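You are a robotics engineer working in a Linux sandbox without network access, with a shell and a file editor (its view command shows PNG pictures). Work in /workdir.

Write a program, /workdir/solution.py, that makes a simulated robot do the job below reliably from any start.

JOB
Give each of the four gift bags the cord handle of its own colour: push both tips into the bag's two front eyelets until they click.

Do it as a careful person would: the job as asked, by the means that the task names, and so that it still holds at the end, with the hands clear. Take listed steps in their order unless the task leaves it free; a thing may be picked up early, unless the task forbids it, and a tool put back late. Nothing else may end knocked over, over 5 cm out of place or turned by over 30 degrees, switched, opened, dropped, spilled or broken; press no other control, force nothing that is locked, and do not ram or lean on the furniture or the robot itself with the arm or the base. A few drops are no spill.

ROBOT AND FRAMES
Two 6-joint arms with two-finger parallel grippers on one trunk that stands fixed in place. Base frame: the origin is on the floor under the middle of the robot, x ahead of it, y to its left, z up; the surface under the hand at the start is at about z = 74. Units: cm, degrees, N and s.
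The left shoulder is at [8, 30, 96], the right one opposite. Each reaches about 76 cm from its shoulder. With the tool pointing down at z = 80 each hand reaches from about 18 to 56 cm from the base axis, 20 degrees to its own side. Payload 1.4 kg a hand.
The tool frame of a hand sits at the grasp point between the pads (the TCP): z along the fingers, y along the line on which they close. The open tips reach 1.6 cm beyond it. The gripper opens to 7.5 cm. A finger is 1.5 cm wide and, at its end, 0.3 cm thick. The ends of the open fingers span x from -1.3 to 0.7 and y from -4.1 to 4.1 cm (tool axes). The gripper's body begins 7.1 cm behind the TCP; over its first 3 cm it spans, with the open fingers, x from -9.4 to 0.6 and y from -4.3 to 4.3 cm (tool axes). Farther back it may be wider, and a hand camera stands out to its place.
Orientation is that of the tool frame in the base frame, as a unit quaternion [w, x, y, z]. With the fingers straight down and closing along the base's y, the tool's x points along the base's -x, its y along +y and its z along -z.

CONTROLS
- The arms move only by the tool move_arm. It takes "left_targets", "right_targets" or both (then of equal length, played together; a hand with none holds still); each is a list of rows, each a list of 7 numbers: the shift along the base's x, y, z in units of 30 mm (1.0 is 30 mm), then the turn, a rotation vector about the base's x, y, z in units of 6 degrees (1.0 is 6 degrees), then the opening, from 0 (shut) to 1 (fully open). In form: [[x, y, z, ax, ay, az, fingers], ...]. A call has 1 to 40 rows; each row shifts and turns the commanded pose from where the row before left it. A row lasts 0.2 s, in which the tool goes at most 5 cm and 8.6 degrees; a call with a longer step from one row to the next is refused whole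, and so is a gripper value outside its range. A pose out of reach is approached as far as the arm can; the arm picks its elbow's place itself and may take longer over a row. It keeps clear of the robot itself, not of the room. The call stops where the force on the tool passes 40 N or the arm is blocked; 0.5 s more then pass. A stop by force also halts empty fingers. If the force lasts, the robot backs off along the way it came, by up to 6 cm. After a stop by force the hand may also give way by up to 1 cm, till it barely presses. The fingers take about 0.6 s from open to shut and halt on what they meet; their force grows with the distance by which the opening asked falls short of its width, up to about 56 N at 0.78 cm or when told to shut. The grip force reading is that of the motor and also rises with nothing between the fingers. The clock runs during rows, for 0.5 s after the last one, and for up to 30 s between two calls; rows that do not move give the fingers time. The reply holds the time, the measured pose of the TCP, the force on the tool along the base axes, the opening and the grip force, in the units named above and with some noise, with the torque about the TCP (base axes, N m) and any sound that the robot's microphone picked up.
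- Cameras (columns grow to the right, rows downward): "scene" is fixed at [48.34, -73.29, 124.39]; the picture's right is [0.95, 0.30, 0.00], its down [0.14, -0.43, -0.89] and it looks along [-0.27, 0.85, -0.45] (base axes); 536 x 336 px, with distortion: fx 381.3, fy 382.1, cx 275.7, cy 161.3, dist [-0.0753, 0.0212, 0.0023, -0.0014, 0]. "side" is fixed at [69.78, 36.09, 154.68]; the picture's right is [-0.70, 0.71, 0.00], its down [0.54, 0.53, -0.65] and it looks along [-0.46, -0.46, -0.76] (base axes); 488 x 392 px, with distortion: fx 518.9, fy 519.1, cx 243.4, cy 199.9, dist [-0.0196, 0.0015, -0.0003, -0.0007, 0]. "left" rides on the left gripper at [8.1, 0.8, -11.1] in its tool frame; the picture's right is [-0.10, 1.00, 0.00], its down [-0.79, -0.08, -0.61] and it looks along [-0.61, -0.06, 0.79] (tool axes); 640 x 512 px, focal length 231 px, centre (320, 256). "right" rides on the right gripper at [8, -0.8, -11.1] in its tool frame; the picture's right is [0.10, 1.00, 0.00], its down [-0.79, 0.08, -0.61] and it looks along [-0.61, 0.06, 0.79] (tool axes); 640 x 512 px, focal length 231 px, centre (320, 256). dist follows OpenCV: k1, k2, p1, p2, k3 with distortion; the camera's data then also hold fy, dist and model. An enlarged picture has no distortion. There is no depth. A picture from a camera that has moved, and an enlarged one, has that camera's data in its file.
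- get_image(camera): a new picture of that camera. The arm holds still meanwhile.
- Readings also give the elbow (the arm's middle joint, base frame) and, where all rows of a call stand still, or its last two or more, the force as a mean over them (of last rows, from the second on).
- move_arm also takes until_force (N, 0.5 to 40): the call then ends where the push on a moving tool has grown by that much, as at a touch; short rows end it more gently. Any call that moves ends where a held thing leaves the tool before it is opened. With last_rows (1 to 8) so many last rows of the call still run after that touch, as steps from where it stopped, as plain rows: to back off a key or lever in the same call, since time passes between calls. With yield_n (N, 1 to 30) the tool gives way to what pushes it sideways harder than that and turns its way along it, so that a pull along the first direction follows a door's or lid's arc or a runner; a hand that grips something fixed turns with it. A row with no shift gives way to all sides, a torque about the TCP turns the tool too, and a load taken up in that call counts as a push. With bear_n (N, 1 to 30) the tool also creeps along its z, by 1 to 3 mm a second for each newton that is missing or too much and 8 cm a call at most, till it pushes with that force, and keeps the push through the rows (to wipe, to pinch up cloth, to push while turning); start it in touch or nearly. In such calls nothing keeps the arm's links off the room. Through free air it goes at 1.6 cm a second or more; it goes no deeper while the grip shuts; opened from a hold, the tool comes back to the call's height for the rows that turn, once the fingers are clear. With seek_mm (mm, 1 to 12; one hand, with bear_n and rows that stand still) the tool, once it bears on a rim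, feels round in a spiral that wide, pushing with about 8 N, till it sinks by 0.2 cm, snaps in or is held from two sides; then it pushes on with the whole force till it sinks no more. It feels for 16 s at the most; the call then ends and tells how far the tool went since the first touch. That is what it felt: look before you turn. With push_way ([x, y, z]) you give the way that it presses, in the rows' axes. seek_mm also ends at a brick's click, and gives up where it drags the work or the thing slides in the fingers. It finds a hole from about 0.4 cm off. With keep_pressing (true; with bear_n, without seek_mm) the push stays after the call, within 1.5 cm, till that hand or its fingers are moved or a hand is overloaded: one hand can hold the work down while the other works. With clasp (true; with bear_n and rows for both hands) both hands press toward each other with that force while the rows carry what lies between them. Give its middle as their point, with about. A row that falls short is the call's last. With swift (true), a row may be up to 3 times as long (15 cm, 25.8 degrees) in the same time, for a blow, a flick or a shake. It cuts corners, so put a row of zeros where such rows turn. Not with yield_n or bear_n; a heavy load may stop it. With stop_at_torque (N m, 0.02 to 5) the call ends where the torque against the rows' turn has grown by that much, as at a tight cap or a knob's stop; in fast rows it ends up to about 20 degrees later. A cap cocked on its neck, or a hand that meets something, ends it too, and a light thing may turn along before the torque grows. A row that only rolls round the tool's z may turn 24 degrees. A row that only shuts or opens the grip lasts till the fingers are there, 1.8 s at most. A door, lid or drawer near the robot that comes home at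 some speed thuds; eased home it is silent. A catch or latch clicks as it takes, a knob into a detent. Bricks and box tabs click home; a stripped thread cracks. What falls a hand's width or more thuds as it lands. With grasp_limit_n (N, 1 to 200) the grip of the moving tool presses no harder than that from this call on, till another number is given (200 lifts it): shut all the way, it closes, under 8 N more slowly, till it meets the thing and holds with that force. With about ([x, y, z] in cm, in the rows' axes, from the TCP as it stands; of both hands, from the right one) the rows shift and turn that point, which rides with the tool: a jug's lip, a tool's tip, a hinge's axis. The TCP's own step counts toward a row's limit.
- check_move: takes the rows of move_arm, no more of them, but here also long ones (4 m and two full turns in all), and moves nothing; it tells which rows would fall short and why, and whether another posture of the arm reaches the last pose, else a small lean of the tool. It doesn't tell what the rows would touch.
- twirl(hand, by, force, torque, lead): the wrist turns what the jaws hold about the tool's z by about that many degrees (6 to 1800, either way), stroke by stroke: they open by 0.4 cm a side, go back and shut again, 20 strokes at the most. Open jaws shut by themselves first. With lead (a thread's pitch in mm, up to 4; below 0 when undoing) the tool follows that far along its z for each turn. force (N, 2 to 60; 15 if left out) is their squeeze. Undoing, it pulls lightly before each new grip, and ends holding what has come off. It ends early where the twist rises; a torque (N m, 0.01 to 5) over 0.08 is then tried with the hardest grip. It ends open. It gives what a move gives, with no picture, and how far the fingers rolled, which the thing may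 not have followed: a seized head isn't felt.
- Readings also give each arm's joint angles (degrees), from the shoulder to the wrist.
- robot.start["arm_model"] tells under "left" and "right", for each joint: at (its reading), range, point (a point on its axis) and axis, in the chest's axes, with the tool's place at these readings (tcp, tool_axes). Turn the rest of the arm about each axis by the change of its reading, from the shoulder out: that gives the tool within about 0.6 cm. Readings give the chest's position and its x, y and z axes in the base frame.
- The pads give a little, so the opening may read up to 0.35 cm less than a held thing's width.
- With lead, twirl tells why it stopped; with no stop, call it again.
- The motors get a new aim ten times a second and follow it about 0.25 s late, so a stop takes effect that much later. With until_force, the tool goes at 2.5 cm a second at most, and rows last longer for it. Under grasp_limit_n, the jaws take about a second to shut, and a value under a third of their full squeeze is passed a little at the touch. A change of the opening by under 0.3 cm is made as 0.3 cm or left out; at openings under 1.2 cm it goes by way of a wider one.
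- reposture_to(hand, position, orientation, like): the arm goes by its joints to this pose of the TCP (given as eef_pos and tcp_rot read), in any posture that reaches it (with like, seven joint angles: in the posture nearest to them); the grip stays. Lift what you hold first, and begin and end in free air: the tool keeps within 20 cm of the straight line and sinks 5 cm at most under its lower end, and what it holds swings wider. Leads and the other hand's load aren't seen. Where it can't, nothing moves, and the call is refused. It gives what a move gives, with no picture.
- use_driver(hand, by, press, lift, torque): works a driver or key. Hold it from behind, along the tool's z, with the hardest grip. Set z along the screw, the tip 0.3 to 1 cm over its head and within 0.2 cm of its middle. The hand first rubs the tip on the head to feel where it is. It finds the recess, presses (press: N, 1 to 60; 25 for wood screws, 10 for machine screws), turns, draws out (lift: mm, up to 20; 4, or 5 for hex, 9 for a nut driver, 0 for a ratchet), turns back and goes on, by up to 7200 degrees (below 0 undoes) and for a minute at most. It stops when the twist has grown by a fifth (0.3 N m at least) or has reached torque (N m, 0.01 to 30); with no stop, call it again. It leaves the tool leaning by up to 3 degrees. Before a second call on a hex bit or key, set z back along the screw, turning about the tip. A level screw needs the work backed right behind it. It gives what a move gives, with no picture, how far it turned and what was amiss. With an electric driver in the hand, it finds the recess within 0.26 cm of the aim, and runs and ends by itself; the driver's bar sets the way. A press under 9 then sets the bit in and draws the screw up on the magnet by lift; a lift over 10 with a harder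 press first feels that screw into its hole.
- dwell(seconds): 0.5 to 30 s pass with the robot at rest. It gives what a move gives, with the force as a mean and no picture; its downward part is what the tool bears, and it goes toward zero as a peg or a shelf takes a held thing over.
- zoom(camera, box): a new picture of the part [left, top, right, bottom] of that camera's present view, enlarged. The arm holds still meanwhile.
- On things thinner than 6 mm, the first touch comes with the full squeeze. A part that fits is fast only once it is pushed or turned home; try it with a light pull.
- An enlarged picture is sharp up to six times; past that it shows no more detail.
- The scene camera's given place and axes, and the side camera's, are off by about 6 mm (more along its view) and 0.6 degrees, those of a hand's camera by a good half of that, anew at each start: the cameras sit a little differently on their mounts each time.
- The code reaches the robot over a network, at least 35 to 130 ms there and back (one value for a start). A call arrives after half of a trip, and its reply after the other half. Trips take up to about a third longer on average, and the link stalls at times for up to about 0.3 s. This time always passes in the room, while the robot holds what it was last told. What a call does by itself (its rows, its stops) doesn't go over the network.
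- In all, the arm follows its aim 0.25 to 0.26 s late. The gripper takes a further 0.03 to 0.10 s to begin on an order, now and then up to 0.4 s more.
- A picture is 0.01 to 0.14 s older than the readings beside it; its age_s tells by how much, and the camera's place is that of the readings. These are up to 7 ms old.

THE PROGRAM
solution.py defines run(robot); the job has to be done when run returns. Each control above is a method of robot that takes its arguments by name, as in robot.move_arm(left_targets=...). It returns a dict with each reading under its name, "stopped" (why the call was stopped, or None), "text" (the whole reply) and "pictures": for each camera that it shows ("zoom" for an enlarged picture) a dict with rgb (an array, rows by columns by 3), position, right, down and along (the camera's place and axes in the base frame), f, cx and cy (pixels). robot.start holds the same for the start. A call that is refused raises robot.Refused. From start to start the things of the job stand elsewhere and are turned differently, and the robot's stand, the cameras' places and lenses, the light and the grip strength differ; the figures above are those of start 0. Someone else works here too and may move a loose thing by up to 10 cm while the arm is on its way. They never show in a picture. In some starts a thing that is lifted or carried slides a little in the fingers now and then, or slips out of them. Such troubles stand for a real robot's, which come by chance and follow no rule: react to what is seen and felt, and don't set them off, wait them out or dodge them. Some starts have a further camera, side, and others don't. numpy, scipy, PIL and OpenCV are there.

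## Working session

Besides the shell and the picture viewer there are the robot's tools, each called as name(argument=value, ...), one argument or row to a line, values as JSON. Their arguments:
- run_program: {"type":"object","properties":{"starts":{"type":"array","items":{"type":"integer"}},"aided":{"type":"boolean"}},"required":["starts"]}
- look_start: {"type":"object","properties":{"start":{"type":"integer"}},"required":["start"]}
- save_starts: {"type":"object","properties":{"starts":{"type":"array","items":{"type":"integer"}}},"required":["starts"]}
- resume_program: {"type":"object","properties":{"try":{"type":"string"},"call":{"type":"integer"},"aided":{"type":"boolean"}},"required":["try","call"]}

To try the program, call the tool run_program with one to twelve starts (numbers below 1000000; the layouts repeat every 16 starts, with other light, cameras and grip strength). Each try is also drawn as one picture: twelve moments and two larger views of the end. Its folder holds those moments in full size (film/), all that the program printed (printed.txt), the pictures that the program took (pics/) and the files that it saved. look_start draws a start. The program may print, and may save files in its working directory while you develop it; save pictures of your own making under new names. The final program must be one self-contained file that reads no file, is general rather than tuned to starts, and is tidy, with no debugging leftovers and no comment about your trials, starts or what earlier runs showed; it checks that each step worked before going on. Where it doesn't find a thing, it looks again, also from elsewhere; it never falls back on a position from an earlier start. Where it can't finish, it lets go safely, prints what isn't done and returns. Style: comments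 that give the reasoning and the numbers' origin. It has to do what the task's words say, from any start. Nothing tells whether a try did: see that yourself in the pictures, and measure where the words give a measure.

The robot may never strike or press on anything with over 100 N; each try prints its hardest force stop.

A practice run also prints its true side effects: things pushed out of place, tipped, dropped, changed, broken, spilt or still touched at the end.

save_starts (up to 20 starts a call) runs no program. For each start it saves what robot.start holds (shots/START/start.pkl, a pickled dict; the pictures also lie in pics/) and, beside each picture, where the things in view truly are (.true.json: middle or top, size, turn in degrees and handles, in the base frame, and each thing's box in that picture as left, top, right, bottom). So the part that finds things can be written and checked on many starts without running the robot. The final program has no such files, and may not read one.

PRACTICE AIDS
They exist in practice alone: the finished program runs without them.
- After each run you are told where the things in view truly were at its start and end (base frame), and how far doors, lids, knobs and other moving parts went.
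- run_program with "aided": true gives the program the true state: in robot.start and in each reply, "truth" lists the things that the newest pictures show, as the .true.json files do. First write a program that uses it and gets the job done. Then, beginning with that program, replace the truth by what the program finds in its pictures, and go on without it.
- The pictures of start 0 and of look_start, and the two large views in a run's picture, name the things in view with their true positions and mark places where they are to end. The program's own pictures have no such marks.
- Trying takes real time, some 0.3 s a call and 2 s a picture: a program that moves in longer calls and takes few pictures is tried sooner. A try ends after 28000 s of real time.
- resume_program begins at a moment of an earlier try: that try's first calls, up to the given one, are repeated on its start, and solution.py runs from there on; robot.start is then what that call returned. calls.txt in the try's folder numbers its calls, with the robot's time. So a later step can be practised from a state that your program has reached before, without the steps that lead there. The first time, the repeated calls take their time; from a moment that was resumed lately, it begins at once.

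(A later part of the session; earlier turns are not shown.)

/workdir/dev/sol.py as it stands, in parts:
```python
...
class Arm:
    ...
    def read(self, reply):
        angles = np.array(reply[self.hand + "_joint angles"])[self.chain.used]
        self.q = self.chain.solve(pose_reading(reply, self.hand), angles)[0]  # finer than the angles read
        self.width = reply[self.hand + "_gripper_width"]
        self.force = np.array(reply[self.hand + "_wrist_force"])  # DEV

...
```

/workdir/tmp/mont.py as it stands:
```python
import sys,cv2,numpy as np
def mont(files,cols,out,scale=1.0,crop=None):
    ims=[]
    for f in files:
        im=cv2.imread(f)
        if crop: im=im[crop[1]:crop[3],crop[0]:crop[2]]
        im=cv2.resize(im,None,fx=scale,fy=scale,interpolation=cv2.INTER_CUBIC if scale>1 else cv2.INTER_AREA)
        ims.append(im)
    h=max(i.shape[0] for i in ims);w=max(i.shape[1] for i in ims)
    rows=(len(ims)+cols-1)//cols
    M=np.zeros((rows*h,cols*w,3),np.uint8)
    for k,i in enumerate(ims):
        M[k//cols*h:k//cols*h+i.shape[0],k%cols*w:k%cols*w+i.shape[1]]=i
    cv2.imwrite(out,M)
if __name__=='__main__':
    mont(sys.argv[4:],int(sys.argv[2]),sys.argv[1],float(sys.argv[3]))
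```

View /workdir/tmp/m1.png

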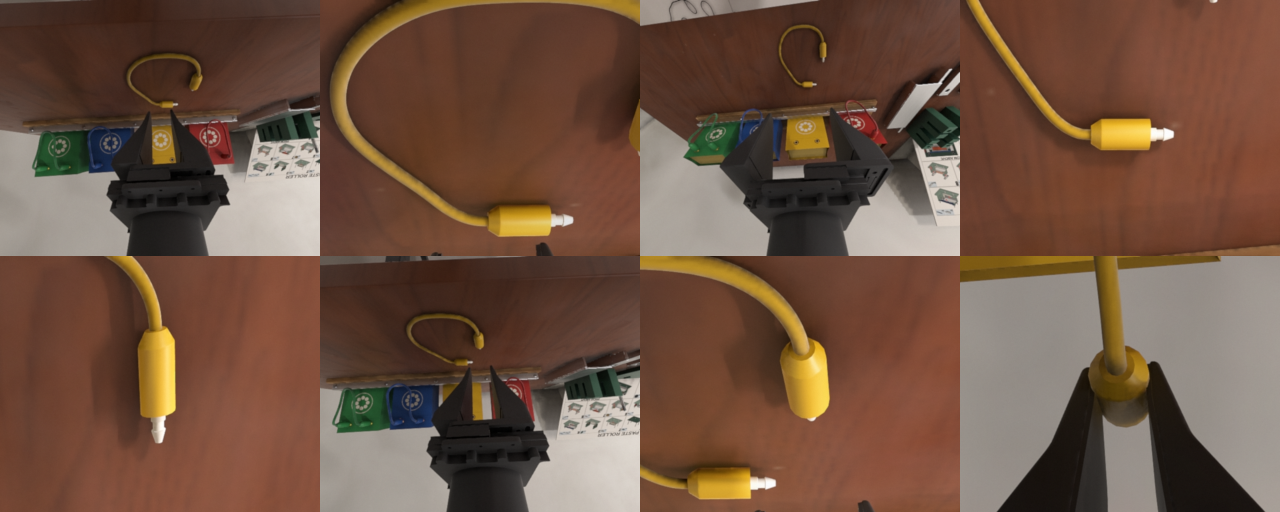

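View /workdir/tmp/m2.png

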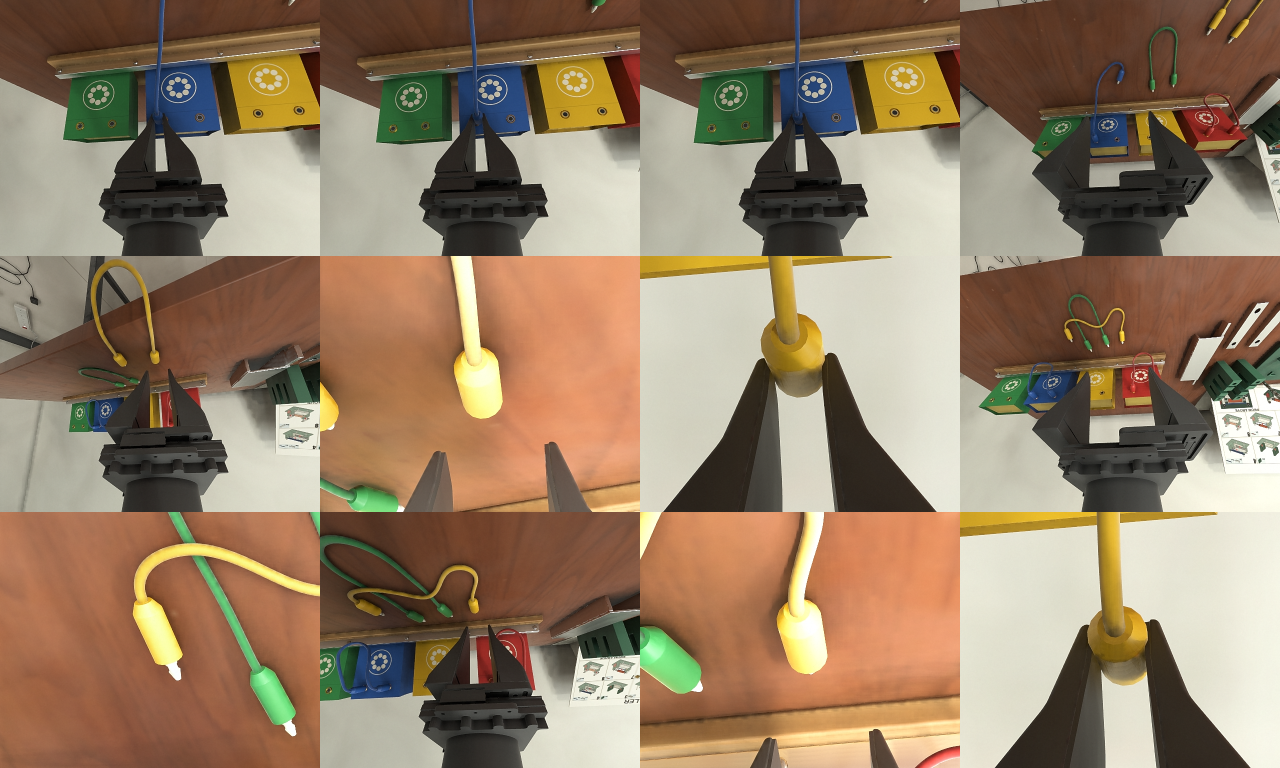

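View /workdir/tmp/m3.png

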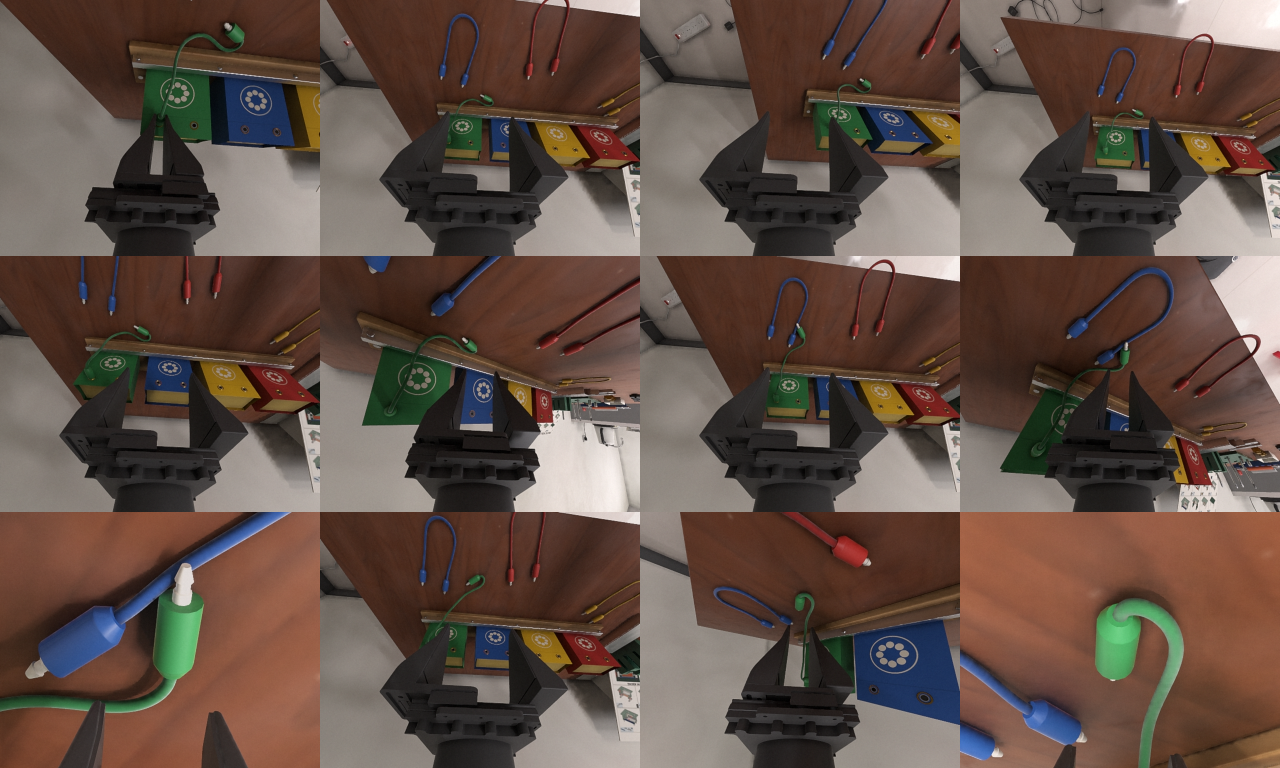

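```bash
cd /workdir && grep -n "def fit_barrel" -A42 solution.py; grep -n "def find_tip" -A48 solution.py; grep -n "fit_barrel(view, \*tints(view, colour), seen" -A4 dev/sol.py; grep -h "regrasp\|refit\|pick" runs/04[345]*/notes.txt | head -8
```

```text
348:def fit_barrel(view, own, trust, pose_of, x, spread):
349-    """Fit the barrel's outline to the tint own; returns x and the share of the outline that disagrees.
350-
351-    pose_of(x) is the barrel's pose; x begins as given and is held there with that spread.
352-    """
353-    x = start = np.r_[x, 0.0]  # the last number is how many pixels the tint bleeds outward
354-    size = view.pixel_size(pose_of(x[:-1])[:3, 3])
355-    for band in (0.6, 0.3, 0.2):  # cm on each side of the outline that count, narrowing as it settles
356-        corners = view.project(place(pose_of(x[:-1]), BARREL))
357-        low = np.maximum(corners.min(0) - band / size, 0).astype(int)
358-        high = np.minimum(corners.max(0) + band / size + 1, own.shape[::-1]).astype(int)
359-        stride = max(1, int(band / size / 5))
360-        pixels = np.mgrid[low[0]:high[0]:stride, low[1]:high[1]:stride].reshape(2, -1).T
361-        if len(pixels) < 30:
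362-            return x[:-1], 1.0
363-        gap = outside(view, place(pose_of(x[:-1]), BARREL), pixels)
364-        cord = (gap > -0.05 / size) & (outside(view, place(pose_of(x[:-1]), STUB), pixels) < 0)
365-        pixels = pixels[(np.abs(gap) < band / size) & ~cord]
366-        seen, weight = own[pixels[:, 1], pixels[:, 0]], trust[pixels[:, 1], pixels[:, 0]]
367-        if weight.sum() < 20:
368-            return x[:-1], 1.0
369-
370-        def wrong(x, blur=max(0.7, band / size / 4)):
371-            return (ramp(x[-1] - outside(view, place(pose_of(x[:-1]), BARREL), pixels), blur) - seen) * weight
372-
373-        gain = 60 / np.sqrt(len(pixels))  # the outline counts as much, however many pixels it has
374-        x = least_squares(lambda x: np.r_[gain * wrong(x), (x - start) / np.r_[spread, 0.5]], x,
375-                          method="lm", xtol=1e-4).x
376-    return x[:-1], np.sum(np.abs(wrong(x)) > 0.5) / weight.sum()
377-
378-
379-def tints(view, colour):
380-    """The colour's tint, and how far each pixel can be trusted: another handle or glare may hide this one."""
381-    own = tint(view.rgb, colour)
382-    if colour == "yellow":  # so much brighter than table and fingers that it bleeds a pixel into them
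383-        own = cv2.erode(own, np.ones((3, 3)))
384-    others = np.max([tint(view.rgb, other) for other in COLOURS if other != colour], 0)
385-    return own, (1 - cv2.morphologyEx(others, cv2.MORPH_OPEN, np.ones((3, 3)))) * (1 - burnt_out(view.rgb))
386-
387-
388-def find_lumps(own):
389-    """Cells of a map of a tint (0.1 cm each) that may hold a barrel, the likeliest first.
390-
401:def find_tip(view, colour, near):
402-    """The pose of a tip that lies near this point in an enlarged picture, told by its white pin; or None."""
403-    own, trust = tints(view, colour)
404-    body = np.minimum(1, own + burnt_out(view.rgb))
405-    dimmest = view.rgb.min(2)
406-    white = ramp(paleness(view.rgb) - 0.74, 0.05) * ramp(dimmest - 1.5 * np.median(dimmest), 8)
407-    offsets = np.linspace(-1.2, 1.2, 17)
408-    guesses = np.stack(np.meshgrid(near[0] + offsets, near[1] + offsets, np.arange(0, 360, 10)), -1).reshape(-1, 3)
409-
410-    def mean(image, guesses, xs, ys):
411-        """For each guess (x, y, yaw), the image's mean on a grid in the tip's frame."""
412-        spots = np.outer(np.exp(1j * np.radians(guesses[:, 2])), np.add.outer(xs, 1j * np.array(ys)))
413-        spots += (guesses @ [1, 1j, 0])[:, None]
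414-        return view.sample(image, np.dstack([spots.real, spots.imag, np.full(spots.shape, BARREL_RADIUS)])).mean(1)
415-
416-    def pin(guesses):
417-        """White along the pin but not beside it: near 1 for a tip, near 0 for a bend of the cord."""
418-        return mean(white, guesses, along_pin, [-0.08, 0.08]) - mean(white, guesses, along_pin, [-0.8, 0.8])
419-
420-    along_barrel, along_pin = np.linspace(-0.75, 1.1, 7), np.linspace(1.6, 1.95, 4)
421-    # The barrel is covered all over and has bare table on both sides.
422-    score = 2 * mean(body, guesses, along_barrel, [-0.5, 0, 0.5]) - mean(body, guesses, along_barrel, [-0.95, 0.95])
423-    # A burnt-out cord is as white as the pin, but keeps coloured edges.
424-    guess = guesses[np.argmax(score + pin(guesses) - mean(own, guesses, along_pin, [-0.15, 0.15]))]
425-    x, wrong = fit_barrel(view, own, trust, lambda x: lying(*x), guess, [0.5, 0.5, 15])
426-    return lying(*x) if wrong < 0.3 and pin(x[None]) > 0.3 else None
427-
428-
429-def measure_held(view, held):
430-    """The pose of a tip in the fingers, from an enlarged picture against the wall; None if it isn't there.
431-
432-    Seen from behind, the barrel shows the ring where its cone begins, whose size gives
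433-    the distance, and the top of its front rim, which gives the pitch.
434-    """
435-    light = cv2.GaussianBlur(np.log(view.rgb + 10), (0, 0), 1.2)
436-    wall = np.median(view.sample(light, [[[0, 0, z] for z in np.linspace(-2.5, -1, 9)]])[0], 0)
437-    top, flank = np.arange(-35, 36, 5), np.arange(110, 156, 5)  # between the fingers; beside the cord
438-
439-    def edge(poses, x, angles, outline):
440-        """From 0 to 1 for each pose: how well a step in colour runs along this arc."""
441-        a = np.radians(angles)
442-        arcs = (poses @ [x + 0 * a, r * np.sin(a), r * np.cos(a), 1 + 0 * a] for r in (0.57, 0.62))
443-        inner, outer = (view.sample(light, np.swapaxes(arc, 1, 2)[..., :3]) for arc in arcs)
444-        step = norm(outer - inner, axis=-1)
445-        if outline:  # beyond it the wall has to show
446-            inner, outer = norm(inner - wall, axis=-1), norm(outer - wall, axis=-1)
447-            step = np.maximum(0, inner - outer) / (1 + outer) ** 2
448-        return (step / (step + 0.3)).mean(1)
449-
992:        x, wrong = fit_barrel(view, *tints(view, colour), seen, [0, 0, 0], [0.3, 0.5, 5])
993-        NOTE('hover', x, wrong)
994-        self.tips[colour] = [other for other in self.tips[colour] if other is not tip]
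995-        # Two views of a tip that lies flat and still differ by some millimetres and degrees only.
996-        if wrong > 0.3 or norm(x[:2]) > 0.9 or abs(x[2]) > 10:
372 near ['advance', 'pick', 'land'] [0.74 0.  ] 0.74 [ -7.11 -15.47   5.15] [ -6.93 -15.39   3.12]
378 near ['advance', 'pick', 'carry'] [0.  0.8] 0.93 [ -6.36 -15.34   2.47] [ -6.86 -15.34   6.47]
604 near ['advance', 'pick', 'land'] [0.37 2.2 ] 2.2 [-4.02  4.78  5.55] [-2.07  2.72  3.77]
605 near ['advance', 'pick', 'land'] [0.8  2.12] 2.12 [-3.67  1.51  5.07] [-2.07  2.72  2.77]
606 near ['advance', 'pick', 'land'] [0.73 2.12] 2.12 [-3.66  1.6   4.88] [-2.07  2.72  2.77]
616 near ['advance', 'pick', 'land'] [0.12 1.45] 1.49 [-4.86  5.68  3.25] [-3.48  3.23  3.51]
617 near ['advance', 'pick', 'land'] [0.53 1.62] 1.62 [-4.57  3.35  2.91] [-3.48  3.23  2.51]
618 near ['advance', 'pick', 'land'] [0.79 1.62] 1.62 [-4.32  3.29  2.84] [-3.48  3.23  2.51]
```

```bash
cd /workdir && grep -h " hover " runs/04[345]*/notes.txt | head -3; python3 - <<'E'
import glob,re,numpy as np
W=[]
for f in sorted(glob.glob('runs/0[34]*/notes.txt')):
    L=open(f).read().splitlines()
    for i,l in enumerate(L):
        if ' hover ' in l and 'near' not in l:
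            try: w=float(l.split()[-1])
            except: continue
            nxt=' '.join(x for x in L[i+1:i+40] if 'trouble' in x.lower())[:90]
            W.append((w,f.split('/')[1],l.split()[0],l[l.find('['):],nxt))
w=np.array([a[0] for a in W]); print(len(w),np.percentile(w,[50,75,90,95,98,99]))
for a in sorted(W,reverse=True)[:32]: print(a)
E
```

```text
35 hover [-0.06  0.06 -0.16] 0.01
63 hover [-0.02  0.03  1.56] 0.02
92 hover [ 0.06 -0.    0.26] 0.01
574 [0.01   0.03   0.09   0.13   0.16   0.1954]
(0.27, '045_start653580', '353', '[-0.31  0.78  5.26] 0.27', "369 snap trouble the green tip doesn't sit well in the fingers | [ -4.7 -16.8  16.4] -9 99")
(0.23, '037_start859210', '890', '[-0.17  0.    4.45] 0.23', '')
(0.23, '033_start7019', '385', '[-0.1  -0.08 -4.68] 0.23', '')
(0.21, '045_start501849', '205', '[ 0.49 -0.16 -6.32] 0.21', "220 snap trouble the yellow tip doesn't sit well in the fingers | [-5.6  8.6 16.1] 2 115 |")
(0.21, '043_start635311', '36', '[-0.2  -0.13 10.73] 0.21', "50 snap trouble the left hand doesn't hold the red tip | [-4.2  1.5  0.6] 42 90 | [-8.3 -4")
(0.21, '033_start7019', '37', '[-0.15 -0.06 10.24] 0.21', '')
(0.19, '033_start7019', '347', '[-0.02 -0.05 -5.83] 0.19', '')
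(0.18, '043_start635311', '168', '[-0.13 -0.06 -1.01] 0.18', '')
(0.18, '043_start61803', '616', '[ 0.51 -0.   36.03] 0.18', "620 snap trouble the left arm didn't get through its move | [-3.1  4.2  1.1] 211 113 | [-0")
(0.16, '043_start85446', '67', '[-0.15 -0.11  4.14] 0.16', "82 snap trouble the left hand doesn't hold the red tip | [-5.4  6.2  0.6] 193 90 | [-8.2  ")
(0.16, '043_start61803', '604', '[ 0.86 -0.01 57.74] 0.16', "608 snap trouble the left arm didn't get through its move | [-3.2  4.4  1. ] 202 112 | [-0")
(0.16, '043_start61803', '577', '[ 0.93 -0.61 16.72] 0.16', '578 snap trouble the yellow tip no longer lies where it was seen | [-3.2  4.4  1. ] 202 11')
(0.16, '037_start640006', '37', '[-0.03  0.    3.75] 0.16', '')
(0.15, '045_start653580', '35', '[-0.12 -0.06 -2.18] 0.15', "53 snap trouble the left hand doesn't hold the yellow tip | [-8.7 11.   0.6] 152 90 | [-4.")
(0.15, '043_start61803', '628', '[ 0.62 -0.49  4.75] 0.15', "631 snap trouble the left arm didn't get through its move | [-3.3  4.5  1. ] 208 111 | [-0")
(0.15, '043_start61803', '595', '[ 0.94 -0.69 11.69] 0.15', '596 snap trouble the yellow tip no longer lies where it was seen | [-3.2  4.4  1. ] 202 11')
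(0.15, '037_start640006', '248', '[-0.11  0.    2.36] 0.15', '')
(0.15, '036_start6003', '730', '[-0.04 -0.25  0.27] 0.15', '')
(0.15, '033_start6003', '203', '[-0.07 -0.03  4.73] 0.15', '')
(0.14, '045_start457569', '284', '[0.26 0.01 0.02] 0.14', "294 snap trouble the blue tip doesn't sit well in the fingers | [-0.7 -8.8 11.3] 0 90 | [-")
(0.14, '043_start61803', '586', '[ 0.95 -0.7  15.05] 0.14', '587 snap trouble the yellow tip no longer lies where it was seen | [-3.2  4.4  1. ] 202 11')
(0.14, '037_start8025', '325', '[-0.   -0.08  0.43] 0.14', '')
(0.13, '045_start457569', '310', '[-0.06  0.03  0.55] 0.13', "348 snap trouble the red tip doesn't sit well in the fingers | [-5.5 20.7 17.1] -24 115 | ")
(0.13, '044_start775476', '408', '[0.06 0.01 2.41] 0.13', "446 snap trouble the left hand doesn't hold the red tip | [-0.7 21.4 11.3] 180 92 | [-7.4 ")
(0.13, '044_start686528', '321', '[-0.07  0.07  2.49] 0.13', '')
(0.13, '043_start85446', '405', '[-0.13  0.01 -0.85] 0.13', '')
(0.13, '043_start775476', '310', '[-0.24  0.08  3.33] 0.13', "326 snap trouble the left hand doesn't hold the yellow tip | [-0.7  8.8 11.3] 179 90 | [-5")
(0.13, '043_start61803', '568', '[ 0.84 -0.47 10.49] 0.13', '569 snap trouble the yellow tip no longer lies where it was seen | [-3.2  4.4  1. ] 202 11')
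(0.13, '043_start61803', '313', '[ 0.85 -0.56  8.31] 0.13', '314 snap trouble the yellow tip no longer lies where it was seen | [-3.2  4.4  1. ] 202 11')
(0.13, '037_start8025', '823', '[0.19 0.14 1.6 ] 0.13', '')
(0.13, '037_start8025', '64', '[-0.03 -0.03  1.79] 0.13', '')
(0.12, '045_start457569', '332', '[-0.11 -0.16  0.09] 0.12', "348 snap trouble the red tip doesn't sit well in the fingers | [-5.5 20.7 17.1] -24 115 | ")
```

```bash
cd /workdir && sed -n 1,347p solution.py
```

```text
"""Give each of the four gift bags the cord handle of its own colour.

For each handle one hand takes a tip by its barrel, lifts it until the other tip
hangs and lays that one down before the bag. It pushes the held tip into an
eyelet until it clicks, and then does the same with the other one.

The arms read their pose several degrees wrong, so everything is measured in the
hand cameras against the emblems and eyelets on the bags. Poses are 4x4 matrices
in the rack frame: origin on the table in the plane of the bags' faces, x into
the bags, y to the robot's left, z up. Units are cm, degrees and N. A tip's
frame lies in the middle of its barrel, with x toward the pin.
"""
from contextlib import suppress

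import cv2
import numpy as np
from numpy.linalg import inv, norm
from scipy.optimize import least_squares
from scipy.spatial import KDTree
from scipy.spatial.transform import Rotation

# Middle and half width of each colour's range of hue. The table's wood has 17,
# so the ranges of red (2) and yellow (40; up to 70 in glare) end half way to that.
HUES = {"red": (-10, 19.5), "yellow": (56, 27), "green": (130, 42), "blue": (220, 45)}
COLOURS = list(HUES)

# A bag's face as measured in rectified pictures: (y, z) from the bag's middle
# on the table. The emblem is a slightly squat ring around eight dots.
EYE_HEIGHT, EYE_PROUD, HOLE_RADIUS = 11.3, 0.065, 0.35
EYES = np.array([[-2.5, EYE_HEIGHT], [2.5, EYE_HEIGHT]])
EMBLEM, RING_RADIUS, DOT_RADIUS, SQUAT = np.array([0, 6.33]), 2.55, 0.45, 0.973
DOTS = EMBLEM + 1.36 * np.array([[np.cos(a), SQUAT * np.sin(a)] for a in np.arange(8) * np.pi / 4])
BAG_TOP = 13.3
RAIL_FRONT, RAIL_TOP = -2.0, 3.2  # the wooden foot and clamp that hold the bags

# A tip, measured in enlarged pictures: the x of the pin's point, and rings (x, radius) around
# the barrel, which ends in a cone, and around the stub of cord that may bend away behind it.
BARREL_RADIUS, PIN_END = 0.6, 2.2
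BARREL, STUB = (np.array([[x, r * np.cos(a), r * np.sin(a)] for x, r in rings for a in np.arange(20) * np.pi / 10])
                for rings in ([(1.2, 0.59), (-0.75, 0.59), (-1.2, 0.3)], [(-1.2, 0.28), (-2.2, 0.45)]))


# ------------------------------------------------------------------ geometry

def shift(x=0.0, y=0.0, z=0.0):
    pose = np.eye(4)
    pose[:3, 3] = x, y, z
    return pose


def turn(axis, degrees):
    pose = np.eye(4)
    pose[:3, :3] = Rotation.from_euler(axis, degrees, degrees=True).as_matrix()
    return pose


def make_pose(position, axes):
    """Pose from a position and the three axes, made exactly square."""
    pose = shift(*position)
    pose[:3, :3] = Rotation.from_matrix(np.transpose(axes)).as_matrix()
    return pose


def place(pose, points):
    return np.asarray(points) @ pose[:3, :3].T + pose[:3, 3]


def between(start, end):
    """Shift and rotation vector (degrees) that lead from start to end; takes stacks."""
    spin = end[..., :3, :3] @ np.swapaxes(start[..., :3, :3], -1, -2)
    spin = Rotation.from_matrix(spin).as_rotvec(degrees=True)
    return np.concatenate([end[..., :3, 3] - start[..., :3, 3], spin], -1)


def heading(pose):
    return np.degrees(np.arctan2(pose[1, 0], pose[0, 0]))


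def pointing(tilt):
    """Fingers down and closing along y, their ends swung forward by tilt."""
    return turn("y", 180 - tilt)


class Chain:
    """Kinematics of one arm in the base frame, from the robot's own arm model."""

    def __init__(self, start, hand):
        model = start["arm_model"][hand]
        chest = make_pose(start["chest position"], start["chest axes"])
        self.used = [i for i, (low, high) in enumerate(model["range"]) if high > low]
        self.zero = np.array(model["at"])[self.used]
        self.low, self.high = np.array(model["range"], float)[self.used].T
        self.points = place(chest, np.array(model["point"])[self.used])
        axes = np.array(model["axis"])[self.used] @ chest[:3, :3].T
        self.axes = axes / norm(axes, axis=1, keepdims=True)
        self.tool = chest @ make_pose(model["tcp"], model["tool_axes"])
        self.twists = np.zeros((6, 4, 4))
        for twist, point, axis in zip(self.twists, self.points, self.axes):
            twist[:3, :3] = np.cross(np.eye(3), axis)
            twist[:3, 3] = np.cross(point, axis)

    def links(self, q):
        angle = np.radians(q - self.zero)[..., None, None]
        steps = np.eye(4) + np.sin(angle) * self.twists + (1 - np.cos(angle)) * (self.twists @ self.twists)
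        for i in range(1, 6):
            steps[..., i, :, :] = steps[..., i - 1, :, :] @ steps[..., i, :, :]
        return steps

    def pose(self, q):
        return self.links(q)[..., 5, :, :] @ self.tool

    def line(self, start, end, shares):
        """Poses on the way between two sets of joint angles: the TCP in a line, its turn as the joints give it."""
        poses = self.pose(start + np.outer(shares, end - start))
        poses[:, :3, 3] = poses[0, :3, 3] + np.outer(shares, poses[-1, :3, 3] - poses[0, :3, 3])
        return poses

    def jacobian(self, q):
        """Shift (cm) and turn (degrees) of the tool for a degree of each joint."""
        links = self.links(q)
        axes = np.einsum("...jab,jb->...ja", links[..., :3, :3], self.axes)
        points = np.einsum("...jab,jb->...ja", links[..., :3, :3], self.points) + links[..., :3, 3]
        tcp = (links[..., 5:, :, :] @ self.tool)[..., :3, 3]
        return np.swapaxes(np.concatenate([np.radians(np.cross(axes, tcp - points)), axes], -1), -1, -2)

    def solve(self, goal, q):
        """Joint angles for a pose (or a stack of them), and what is left of the way."""
        q = np.broadcast_to(q, goal.shape[:-2] + (6,))
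        weight = np.array([1, 1, 1, 0.3, 0.3, 0.3])  # a degree moves the hand's length by 0.3 cm
        for _ in range(40):
            miss = between(self.pose(q), goal) * weight
            if np.abs(miss).max() < 1e-3:
                break
            jac = self.jacobian(q) * weight[:, None]
            step = np.linalg.solve(np.swapaxes(jac, -1, -2) @ jac + 1e-4 * np.eye(6),
                                   np.swapaxes(jac, -1, -2) @ miss[..., None])[..., 0]
            step *= 20 / np.maximum(20, np.abs(step).max(-1, keepdims=True))
            q = np.clip(q + step, self.low, self.high)
        return q, norm(miss, axis=-1)


# ------------------------------------------------------------------ pictures

class View:
    """A picture of a hand camera, with that camera's pose in the rack frame."""

    def __init__(self, picture, pose):
        self.rgb = cv2.GaussianBlur(np.asarray(picture["rgb"])[:, :, :3].astype(np.float32), (0, 0), 0.5)
        self.f = picture["f"]
        self.centre = np.array([picture["cx"], picture["cy"]]) - 0.5
        self.pose = pose
        self.located = False  # whether the bags' print has confirmed the pose

    def project(self, points):
        local = (np.asarray(points) - self.pose[:3, 3]) @ self.pose[:3, :3]
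        return local[..., :2] / np.maximum(local[..., 2:], 0.5) * self.f + self.centre

    def onto(self, pixel, axis, level):
        """Where the pixel's ray meets the plane on which that coordinate has this level."""
        ray = self.pose[:3, :3] @ np.append((pixel - self.centre) / self.f, 1)
        return self.pose[:3, 3] + ray * (level - self.pose[axis, 3]) / ray[axis]

    def sample(self, image, points):
        uv = self.project(points).astype(np.float32)
        return cv2.remap(image, uv[..., 0], uv[..., 1], cv2.INTER_LINEAR)

    def pixel_size(self, point):
        return norm(np.asarray(point) - self.pose[:3, 3]) / self.f


def paleness(rgb):
    """1 for white, grey or black, near 0 for a strong colour, whatever the light."""
    high, low = rgb.max(2), rgb.min(2)
    return 1 - (high - low) / (high + 12)  # 12 keeps the grain of dark pixels from counting as colour


def ramp(distance, width):
    """Soft step from 0 to 1 around distance 0."""
    return 0.5 + 0.5 * np.tanh(0.85 * distance / width)


def glare(rgb):
    """1 near the camera's white level, where a colour pales."""
    return ramp(rgb.max(2) - 225, 10)


def burnt_out(rgb):
    """1 where no colour is left. An enlarged picture is exposed for the dark table, which does that to yellow."""
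    return glare(rgb) * ramp(paleness(rgb) - 0.84, 0.05)


def tint(rgb, colour):
    """Per pixel, from 0 to 1: how surely it has this colour."""
    middle, half = HUES[colour]
    gap = np.abs((cv2.cvtColor(rgb, cv2.COLOR_RGB2HSV)[..., 0] - middle + 180) % 360 - 180)
    return ramp(half - gap, 2.5) * ramp(0.76 + 0.1 * glare(rgb) - paleness(rgb), 0.05)


def face_grid(at, half, step):
    """Points of the plane of the faces in a square around at = (y, z)."""
    offsets = np.arange(-round(half / step), round(half / step) + 1) * step
    y, z = np.meshgrid(at[0] + offsets, at[1] + offsets)
    return np.stack([0 * y, y, z], -1)


def face_print(points, blur):
    """The pale marks of a bag's face at these points."""
    def radius(middle, squat):
        return np.hypot(points[..., 1] - middle[0], (points[..., 2] - middle[1]) / squat)
    ring = radius(EMBLEM, SQUAT) - RING_RADIUS
    marks = ramp(0.05 - ring, blur) - ramp(-0.05 - ring, blur)
    marks += sum(ramp(DOT_RADIUS - radius(dot, SQUAT), blur) for dot in DOTS)
    marks += sum(ramp(HOLE_RADIUS - radius(eye, 1), blur) for eye in EYES)
    return marks.astype(np.float32)


def match_mark(view, pale, bag_y, at, half, reach, step):
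    """Look for the part of the print around at within reach: its correlation and pixel."""
    blur = max(0.04, step, 0.9 * view.pixel_size([0, bag_y + at[0], at[1]]))
    seen = view.sample(pale, face_grid(at, half + reach, step) + [0, bag_y, 0])
    score = cv2.matchTemplate(seen, face_print(face_grid(at, half, step), blur), cv2.TM_CCOEFF_NORMED)
    row, col = np.unravel_index(score.argmax(), score.shape)
    if not (0 < row < len(score) - 1 and 0 < col < len(score) - 1):
        return 0, None
    peak = [index + 0.5 * (a - c) / min(a - 2 * b + c, -1e-9) - len(score) // 2 for index, (a, b, c) in
            ((col, score[row, col - 1:col + 2]), (row, score[row - 1:row + 2, col]))]
    return score[row, col], view.project([0, bag_y + at[0] + peak[0] * step, at[1] + peak[1] * step])


def search_emblems(view):
    """Emblems anywhere on upright planes within the arms' reach: {colour: (score, x, pixel)}."""
    step, half = 0.2, 2.8
    pale, found = paleness(view.rgb), {}
    emblem = face_print(face_grid(EMBLEM, half, step), 0.25)
    y, z = np.meshgrid(np.arange(-55, 55, step), np.arange(-4, 18, step))
    inner = (slice(len(emblem) // 2, -(len(emblem) // 2)),) * 2
    for x in np.arange(-14.0, 14):
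        points = np.stack([x + 0 * y, y, z], -1)
        score = cv2.matchTemplate(view.sample(pale, points), emblem, cv2.TM_CCOEFF_NORMED)
        paint = cv2.blur(view.sample(view.rgb, points), emblem.shape)[inner]
        for colour in COLOURS:
            own = score * (tint(paint, colour) > 0.5)
            best = np.unravel_index(own.argmax(), own.shape)
            if own[best] > found.get(colour, (0.6,))[0]:
                found[colour] = own[best], x, view.project(points[inner][best])
    return found


class Rack:
    """A running estimate of where the bags stand and how wrong the arms' readings are.

    The state holds the faces' x, the table's z and the rack's yaw in the base
    frame, each bag's y, and six joint offsets for each arm. A picture also gets
    offsets of its own, for what changes with posture and load.
    """
    OWN_SPREAD = np.array([0.25, 0.25, 0.3, 0.45, 0.45, 0.45])  # degrees; the wrist's joints are softer

    def __init__(self):
        # Loose first guesses: mid-reach, and the task text's table height and 2 to 6 degrees of error.
        self.state = np.r_[50, 74, 0, np.zeros(16)]
        self.certainty = np.diag(1 / np.r_[10, 1, 2, [40] * 4, [2.5] * 12])
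        self.known = set()

    def frame(self, state=None):
        state = self.state if state is None else state
        return shift(state[0], 0, state[1]) @ turn("z", state[2]) @ shift(y=state[3:7].mean())

    def bag_y(self, colour):
        return self.state[3 + COLOURS.index(colour)] - self.state[3:7].mean()

    def eyelet(self, colour, side):
        return np.array([-EYE_PROUD, self.bag_y(colour) + EYES[side, 0], EYE_HEIGHT])

    def spot_bags(self, view):
        """First guesses for bags not yet known; returns the colours that this picture shows."""
        found, camera = search_emblems(view), self.frame() @ view.pose
        if found and not self.known:
            self.state[0] += np.median([x for _, x, _ in found.values()])
        for colour in set(found) - self.known:
            view.pose = inv(self.frame()) @ camera
            self.state[3 + COLOURS.index(colour)] += view.onto(found[colour][2], 0, 0)[1] - self.bag_y(colour)
        view.pose = inv(self.frame()) @ camera
        return set(found)

    def fit(self, arm, view, marks, spread):
        """Least squares of state and the picture's own offsets; sets the view's pose."""
        bags, spots, pixels = (np.array(column) for column in zip(*marks))

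        def misses(x):
            view.pose = inv(self.frame(x)) @ arm.chain.pose(arm.q + x[arm.slot] + x[-6:]) @ arm.mount
            return view.project(spots + np.outer(x[3 + bags] - x[3:7].mean(), [0, 1, 0])) - pixels

        def residuals(x):
            return np.r_[(misses(x) * weight[:, None]).ravel() / spread,
                         self.certainty @ (x[:-6] - self.state), x[-6:] / self.OWN_SPREAD]

        x, weight = np.r_[self.state, np.zeros(6)], np.ones(len(bags))
        for _ in range(3):  # marks that a cord or finger half hides lose their weight
            result = least_squares(residuals, x, method="lm", xtol=1e-4)
            x = result.x
            off = norm(misses(x), axis=1) / spread
            weight = 1 / (1 + (off / 2) ** 2)
        return x, result.jac, off

    def locate(self, arm, view, reach):
        """Refine the view's pose on the bags' print and learn from it. False if that fails."""
        bags = self.known if len(self.known) == len(COLOURS) else self.known | self.spot_bags(view)
        guess, x, pale = view.pose, self.state, paleness(view.rgb)
        # (middle, half size, height over the face, least correlation) of what is looked for
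        emblem = [(EMBLEM, 2.7, 0, 0.55)]
        details = [(dot, 0.7, 0, 0.78) for dot in DOTS] + [(eye, 0.55, EYE_PROUD, 0.75) for eye in EYES]
        # Whole emblems can't be mistaken; dots and eyelets then give a quarter of a pixel.
        for parts, span, step, spread in [(emblem, reach, 0.1, 1.0)] + [(details, 0.4, 0.05, 0.25)] * 2:
            marks = []
            for bag in sorted(map(COLOURS.index, bags)):
                for at, half, proud, least in parts:
                    score, pixel = match_mark(view, pale, x[3 + bag] - x[3:7].mean(), at, half, span, step)
                    if score > least:
                        marks.append((bag, [-proud, *at], pixel))
            if marks:
                x, jac, off = self.fit(arm, view, marks, spread)
        # Six marks are twice what a pose needs; most must agree, on offsets that the joints can have.
        if len(marks) < 6 or np.mean(off < 2) < 0.7 or np.abs(x[-6:] / self.OWN_SPREAD).max() > 6:
            view.pose = guess
            return False
        self.state, arm.own = x[:-6], x[-6:]
        self.certainty = np.linalg.cholesky(inv(inv(jac.T @ jac)[:-6, :-6])).T
        counts = np.bincount([bag for bag, _, _ in marks])
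        self.known |= {COLOURS[bag] for bag in np.flatnonzero(counts >= 6)}
        return True


# ------------------------------------------------------------------ tips

def lying(x, y, yaw):
    return shift(x, y, BARREL_RADIUS) @ turn("z", yaw)


def outside(view, points, pixels):
    """How many pixels each of pixels lies outside the outline of a convex body."""
    corners = view.project(points)
    corners = corners[cv2.convexHull(corners.astype(np.float32), returnPoints=False)[:, 0]]
    normals = (np.roll(corners, -1, 0) - corners)[:, ::-1] * [1, -1]
    normals /= norm(normals, axis=1, keepdims=True)
    return (pixels @ normals.T - (corners * normals).sum(1)).max(1)
```

```bash
cd /workdir && sed -n 449,760p solution.py
```

```text
    def ring(poses):
        return (edge(poses, 0, top, False) + edge(poses, 0, np.r_[flank, -flank], True)) / 2

    def rim(poses):
        return edge(poses, 1.95, top, True)

    back = held @ shift(-0.75)
    ray = place(inv(back), view.pose[:3, 3])
    for span in (1, 0.15, 0.15):  # first as far as a tip can slide or swing and still be held, then finely
        slides = np.tile(np.eye(4), (41 * 121, 1, 1))
        far, high = np.mgrid[-1:1:41j, -0.6:0.6:121j].reshape(2, -1)
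        slides[:, :3, 3] = np.outer(far * span ** 0.5, ray / norm(ray)) + np.outer(high * span, [0, 0, 1])
        for score, moves in ((ring, slides), (ring, [shift(y=y) for y in np.linspace(-0.1, 0.1, 21)]),
                             (rim, [turn("y", a) for a in np.linspace(-20, 20, 161) * span]),
                             (rim, [turn("z", a) for a in np.linspace(-4, 4, 33)])):
            back = (back @ moves)[score(back @ moves).argmax()]
    sharp = ring(back[None]) > 0.55 and rim(back[None]) > 0.45  # a clean edge gives about 0.7
    return back @ shift(0.75) if sharp else None


def find_fingers(view):
    """Pixels of the two open fingertips in an enlarged picture with a pale background."""
    grey = view.rgb.mean(2).astype(np.uint8)
    _, parts = cv2.connectedComponents(cv2.threshold(grey, 0, 1, cv2.THRESH_BINARY_INV + cv2.THRESH_OTSU)[1])
    ends = []
    for half in np.array_split(np.arange(parts.shape[1]), 2):
        finger = np.bincount(parts[-1, half], weights=parts[-1, half] > 0).argmax()  # it enters from below
        rows, cols = np.nonzero(parts == finger)
        ends.append([cols[rows < rows.min() + 8].mean(), rows.min() - 0.5])
    return np.array(ends)


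# ------------------------------------------------------------------ arms

class Trouble(Exception):
    """A step did not work; the hand lets go safely and the job looks again."""


# The corners of the open fingertips that the hand camera sees (tool frame).
FINGER_CORNER = np.array([0.53, 0, 1.61])
FINGERTIPS = FINGER_CORNER + [[0, -3.92, 0], [0, 3.92, 0]]
# Points that fill the half-open gripper as the task text gives it, in slices (back edge's x, half
# width, z) from the fingertips to the body; and the camera on its stalk.
SLICES = np.r_[np.linspace((-0.5, 1.5, 1.6), (-9.4, 4.3, -7.1), 8), [(-9.4, 4.3, -8.6), (-9.4, 4.3, -10.1)]]
HAND = np.array([[x, y, z] for back, half, z in SLICES for x in np.linspace(0.6, back, 6) for y in (-half, 0, half)]
                + [[10, -2.5, -10], [10, 2.5, -10]])
# The robot keeps a hand's camera before or above these faces of its body (base frame, found with check_move).
BODY_FRONT, BODY_TOP = 19.0, 86.0


def pose_reading(reply, hand):
    w, x, y, z = reply[hand + "_tcp_rot"]
    return make_pose(reply[hand + "_eef_pos"], Rotation.from_quat([x, y, z, w]).as_matrix().T)


class Arm:
    """One arm, moved in the rack frame with its soft, sticky joints allowed for."""
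    # Measured with small steps and pushes, shoulder to wrist: the degrees that a joint
    # stays behind its aim, those that it hangs to one side, and its stiffness in N m/rad.
    FRICTION = np.array([0.4, 1.05, 0.85, 1.05, 0.65, 0.85])
    SAG = np.array([-0.2, 0.2, 0.15, 0.05, -0.25, -0.15])
    STIFFNESS = np.array([80, 80, 80, 10, 10, 10])
    SHOULDER, WRIST = [1], [3, 4]  # the joints that lift the arm, and that pitch and swing the hand

    def __init__(self, robot, rack, hand):
        self.robot, self.rack, self.hand = robot, rack, hand
        self.side = 1 if hand == "left" else -1
        self.slot = slice(7, 13) if hand == "left" else slice(13, 19)
        self.chain = Chain(robot.start, hand)
        picture = robot.start["pictures"][hand]
        camera = make_pose(picture["position"], [picture["right"], picture["down"], picture["along"]])
        self.mount = inv(pose_reading(robot.start, hand)) @ camera
        self.focal = picture["f"]
        self.size = np.array(np.shape(picture["rgb"])[1::-1])
        self.friction, self.sag = self.FRICTION.copy(), self.SAG.copy()
        self.own = np.zeros(6)  # the joint offsets that the last picture added to the rack's estimate
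        self.berth = 2.5  # cm between camera and body that count as easy; friction puts the aim that far off
        self.opening = 1.0
        self.located = self.parked = self.clicked = False
        self.held = None  # the pose of a tip in the tool frame
        self.taken = None  # the grip with which that tip was taken from the table
        self.read(robot.start)
        self.aim = self.q

    def read(self, reply):
        angles = np.array(reply[self.hand + "_joint angles"])[self.chain.used]
        self.q = self.chain.solve(pose_reading(reply, self.hand), angles)[0]  # finer than the angles read
        self.width = reply[self.hand + "_gripper_width"]

    def call(self, control, **arguments):
        """Use a control of the robot, listening for a click meanwhile."""
        try:
            reply = getattr(self.robot, control)(**arguments)
        except self.robot.Refused as refusal:
            raise Trouble(f"{control} was refused: {refusal}") from refusal
        self.clicked |= any(sound in reply["text"].partition("heard")[2] for sound in ("snap", "click"))
        return reply

    def offsets(self):
        return self.rack.state[self.slot] + self.own

    def pose(self):
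        return inv(self.rack.frame()) @ self.chain.pose(self.q + self.offsets())

    def from_base(self, x, y, z, yaw, tilt):
        """A pose given in the base frame for the left hand, and mirrored for the right."""
        return inv(self.rack.frame()) @ shift(x, y * self.side, z) @ turn("z", yaw * self.side) @ pointing(tilt)

    def solve(self, goal):
        """Joint readings at which the tool is truly at goal, and how far that falls short."""
        q, miss = self.chain.solve(self.rack.frame() @ goal, self.chain.zero)
        return q - self.offsets(), miss

    def strain(self, goals):
        """0 for poses in easy reach, over 1 too near a joint's end, a straight elbow or the robot's body."""
        q, miss = self.solve(goals)
        room = np.minimum(q - self.chain.low - [0, 0, 15, 0, 0, 0], self.chain.high - q).min(-1)
        camera = (self.chain.pose(q) @ self.mount)[..., :3, 3]
        clear = np.maximum(camera[..., 0] - BODY_FRONT, camera[..., 2] - BODY_TOP)
        return miss / 2 + np.maximum(0, 15 - room) / 10 + np.maximum(0, self.berth - clear) / 1.5

    def play(self, rows, **options):
        for first in range(0, len(rows), 40):  # the most rows that a call takes
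            reply = self.call("move_arm", **options, **{self.hand + "_targets": [
                [*map(float, row), self.opening] for row in rows[first:first + 40]]})
            self.read(reply)
            if reply["stopped"] or rows.any() and "out of reach" in reply["text"]:
                self.aim = self.q  # the robot goes on from where it stopped
                if "robot's body" in reply["text"]:
                    self.berth += 0.4  # or the same reach would be planned again
                raise Trouble(f"the {self.hand} arm didn't get through its move")

    def drive(self, aim, step):
        """Ease the command to these joint angles."""
        def path(shares):
            poses = self.chain.line(self.aim, aim, shares)
            return between(poses[:-1], poses[1:])

        tenths = path(np.linspace(0, 1, 11))
        # No row is longer than step cm and 8 degrees, though easing makes the middle ones pi/2 times the mean.
        rows = 10 * max(norm(tenths[:, :3], axis=1).max() / step, norm(tenths[:, 3:], axis=1).max() / 8)
        steps = path((1 - np.cos(np.linspace(0, np.pi, int(rows * np.pi / 2) + 3))) / 2)
        self.parked = False
        self.play(np.r_[steps / [3, 3, 3, 6, 6, 6], np.zeros((1, 6))])
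        self.aim = aim

    def point_rates(self, q, point):
        """How far (cm, rack frame) a degree of each joint shifts a point given in the tool frame."""
        jac, lever = self.chain.jacobian(q), self.chain.pose(q)[:3, :3] @ point
        return self.rack.frame()[:3, :3].T @ (jac[:3] + np.cross(np.radians(jac[3:].T), lever).T)

    def move(self, goal, step=4.0, push=None):
        """Go to a pose. push = (N along the rack's x, point in the tool frame) aims as far beyond as that needs."""
        q, miss = self.solve(goal)
        if miss > 1:
            raise Trouble(f"the {self.hand} arm can't reach")
        way = np.clip((q - self.q) / 0.12, -1, 1)  # a joint that is all but there is left stuck
        aim = q + way * self.friction - self.sag
        if push:
            torque = push[0] * np.degrees(self.point_rates(q, push[1])[0]) / 100
            aim += np.degrees(torque / self.STIFFNESS)
        near = norm(between(self.pose(), goal)[:3]) < 8  # on a longer way a joint may turn round
        self.drive(aim, step)
        short = q - self.q
        if push is None and near and goal[2, 3] > 2:
            # In free air what is left over tells how this joint's friction and sag differ.
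            short = np.clip(short, -1.5, 1.5)
            self.friction = np.clip(self.friction + 0.25 * short * way, 0.1, 2)
            self.sag -= 0.35 * short * np.abs(way)

    def way(self, goal):
        """Poses that the tool would pass in a move to goal."""
        ends = np.array([self.q, self.solve(goal)[0]]) + self.offsets()
        return inv(self.rack.frame()) @ self.chain.line(*ends, np.linspace(0, 1, 31))

    def nudge(self, point, step, joints):
        """Shift a point of the tool frame by step = (y, z) or (z,) with as many joints; the others stay stuck."""
        aim = self.aim.copy()
        change = np.linalg.solve(self.point_rates(self.q, point)[-len(step):, joints], step)
        rest = (self.q - self.sag)[joints]
        lag = np.maximum(self.friction[joints], np.sign(change) * (aim[joints] - rest))
        aim[joints] = np.where(np.abs(change) > 0.15, rest + change + np.sign(change) * lag, aim[joints])
        self.drive(aim, 0.3)

    def land(self, goal):
        """Come down until the fingertips rest on the table.

        The last 0.6 cm are left to the shoulder: all joints together would scrape and press.
        """
        q, tcp = self.solve(goal)[0], np.zeros(3)
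        q[self.SHOULDER] += 0.6 / self.point_rates(q, tcp)[2, self.SHOULDER]
        above = inv(self.rack.frame()) @ self.chain.pose(q + self.offsets())
        for pose, step in [(shift(z=1) @ above, 2)] + [(above, 0.5)] * 3:
            self.move(pose, step)
            short = between(self.pose(), pose)
            if short[2] < -1.5:  # friction alone leaves it under 1 cm too high
                raise Trouble(f"something is in the {self.hand} hand's way")
            if pose is above and norm(short[:2]) < 0.22:  # a third of the room beside the barrel
                break
        for _ in range(2):
            drop = between(self.pose(), goal)[2:3]
            if drop < -0.2:
                self.nudge(tcp, drop, self.SHOULDER)

    def relax(self):
        """Stop pressing: aim the joints at where they are."""
        self.drive(self.q - self.sag, 2)

    def grip(self, opening, squeeze=200):
        """Open or shut the fingers, with at most that force; 200 N stand for no limit."""
        self.opening = opening
        self.play(np.zeros((2, 6)), grasp_limit_n=squeeze)

    def look(self):
        """A picture, which also corrects the arm's pose; the first is searched as wide as 6 degrees reach."""
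        view = View(self.call("get_image", camera=self.hand)["pictures"][self.hand], self.pose() @ self.mount)
        view.located = self.rack.locate(self, view, 1.5 if self.located else 4.5)
        self.located |= view.located
        return view

    def zoom(self, point, half):
        """An enlarged picture of half cm around a point of the tool frame; its pose is in that frame."""
        local = place(inv(self.mount), point)
        size = np.array([1, 0.8]) * max(108, 2 * half * self.focal / local[2])  # 108 px give six times
        corner = np.clip(self.size / 2 + self.focal * local[:2] / local[2] - size / 2, 0, self.size - size)
        box = [int(value) for value in np.r_[corner, corner + size]]
        return View(self.call("zoom", camera=self.hand, box=box)["pictures"]["zoom"], self.mount)

    def close_up(self, point, half):
        """The same for a point of the rack frame, with its pose in that frame."""
        view = self.zoom(place(inv(self.pose()), point), half)
        view.pose = self.pose() @ self.mount
        return view

    def measure_mount(self):
        """Find how the camera sits on the hand from the open fingertips, seen against the wall."""
        for y, yaw, tilt in ((20, 0, 50), (10, -15, 55), (25, -10, 62)):
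            self.move(self.from_base(37, y, 100, yaw, tilt))
            view = self.zoom([0, 0, 0], 5.6)  # the open fingers span 4.1 cm to each side
            ends = find_fingers(view)

            def misses(offset):
                view.pose = shift(*offset) @ self.mount
                return (view.project(FINGERTIPS) - ends).ravel()

            fit = least_squares(misses, np.zeros(3))
            if norm(fit.x) < 1.6 and np.abs(fit.fun).max() < 4:  # it is some millimetres off, not more
                self.mount = shift(*fit.x) @ self.mount
                return


# ------------------------------------------------------------------ the job

# Where along a tip the fingertips' lowest corner may lie: farther back they hold
# only its cone, and 0.1 cm farther forward they meet the bag before it is home.
GRIP_RANGE = -0.85, 0.2


def holding(tilt, backward=False):
    """The tool's pose in the frame of a tip that it grips across the barrel.

    The fingertips' lowest corner is then just on the table, so the pads cover as
    much of the barrel as they can, and it lies in the middle of GRIP_RANGE.
    """
    lean = pointing(tilt)
    corner = [np.mean(GRIP_RANGE) - 0.1, 0, -BARREL_RADIUS - 0.08]  # the hand meets the table 0.1 cm early
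    return turn("z", 180 * backward) @ shift(*(corner - place(lean, FINGER_CORNER))) @ lean


class Job:
    """What is known of the handles, and the steps that get them onto the bags.

    Choices are weighed by costs in one scale: 0 is easy, and 1 is at the limit of reach or clearance.
    """
    HANG = 24.5           # from the held barrel down to the pin of the hanging one: 21 cm of cord and a tip
    READY = 0.33          # opening that leaves 0.6 cm on each side of a barrel
    TILTS = (40, 35, 45)  # keep the gripper's body off the bag and the camera off the table
    PATIENCE = 12         # failed steps after which a handle is given up; moving it counts half
    SHOWN = shift(-3.8, 0, 4.2) @ turn("y", -24)  # from there the camera sees the tip over the bags
    AROUND = np.array([(-10, -7), (0, -17), (10, -7)])  # (y, x) of three looks that give depth
    # A map of the table from the rail to the robot's body, at the height of a lying tip's axis.
    GRID = np.dstack(np.broadcast_arrays(*np.meshgrid(np.arange(-30, RAIL_FRONT - 0.3, 0.1), np.arange(-48, 48, 0.1)),
                                         BARREL_RADIUS))

    def __init__(self, robot):
        self.rack = Rack()
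        self.arms = [Arm(robot, self.rack, hand) for hand in ("left", "right")]
        self.tips = {colour: [] for colour in COLOURS}  # those lying on the table
        self.cover = {colour: np.zeros(self.GRID.shape[:2], bool) for colour in COLOURS}
        self.done = {colour: [] for colour in COLOURS}  # sides whose tip has clicked in
        self.misses = {colour: [] for colour in COLOURS}  # (tip, grip) of failed picks since the handle last moved
        self.setbacks = dict.fromkeys(COLOURS, 0)

    # ---- getting about

    def steer(self, arm, goal, step=4.0):
        """Move to goal. A hand that would brush the bags or a fitted tip in passing goes round, farther back."""
        way = arm.way(goal)
        ends, least = way[[0, -1]], max(0.3, *self.nearness(way[[0, -1]]))
        for back in range(7):  # a cord that is fitted at one end has about 6 cm to spare
            if self.nearness(shift(-back) @ way).max() <= least or arm.strain(shift(-back - 1) @ ends).max() > 1:
                break
        if back:
            for end in ends:
                arm.move(shift(-back) @ end, step)
        arm.move(goal, step)

    def travel(self, arm, goal, opening=1.0):
        """Take an empty hand to a pose. A longer way leads over the fitted tips, as cords hang from them."""
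        arm.opening = opening
        if norm(between(arm.pose(), goal)[:2]) > 10:
```

```bash
cd /workdir && for d in runs/046_* runs/047_*; do cmp -s $d/solution.py solution.py || echo "differs $d"; done; grep -n -i "truth\|pickle\|open(\|imwrite\|trial\|earlier run\|start [0-9]" solution.py; python3 -m pyflakes solution.py 2>/dev/null; python3 tmp/mont.py tmp/m4.png 4 0.6 $(for s in 047_start175355 047_start49759 046_start633204 046_start255640; do ls runs/$s/pics/*zoom*.png | tail -4; done)
```

```text
(no output)
```

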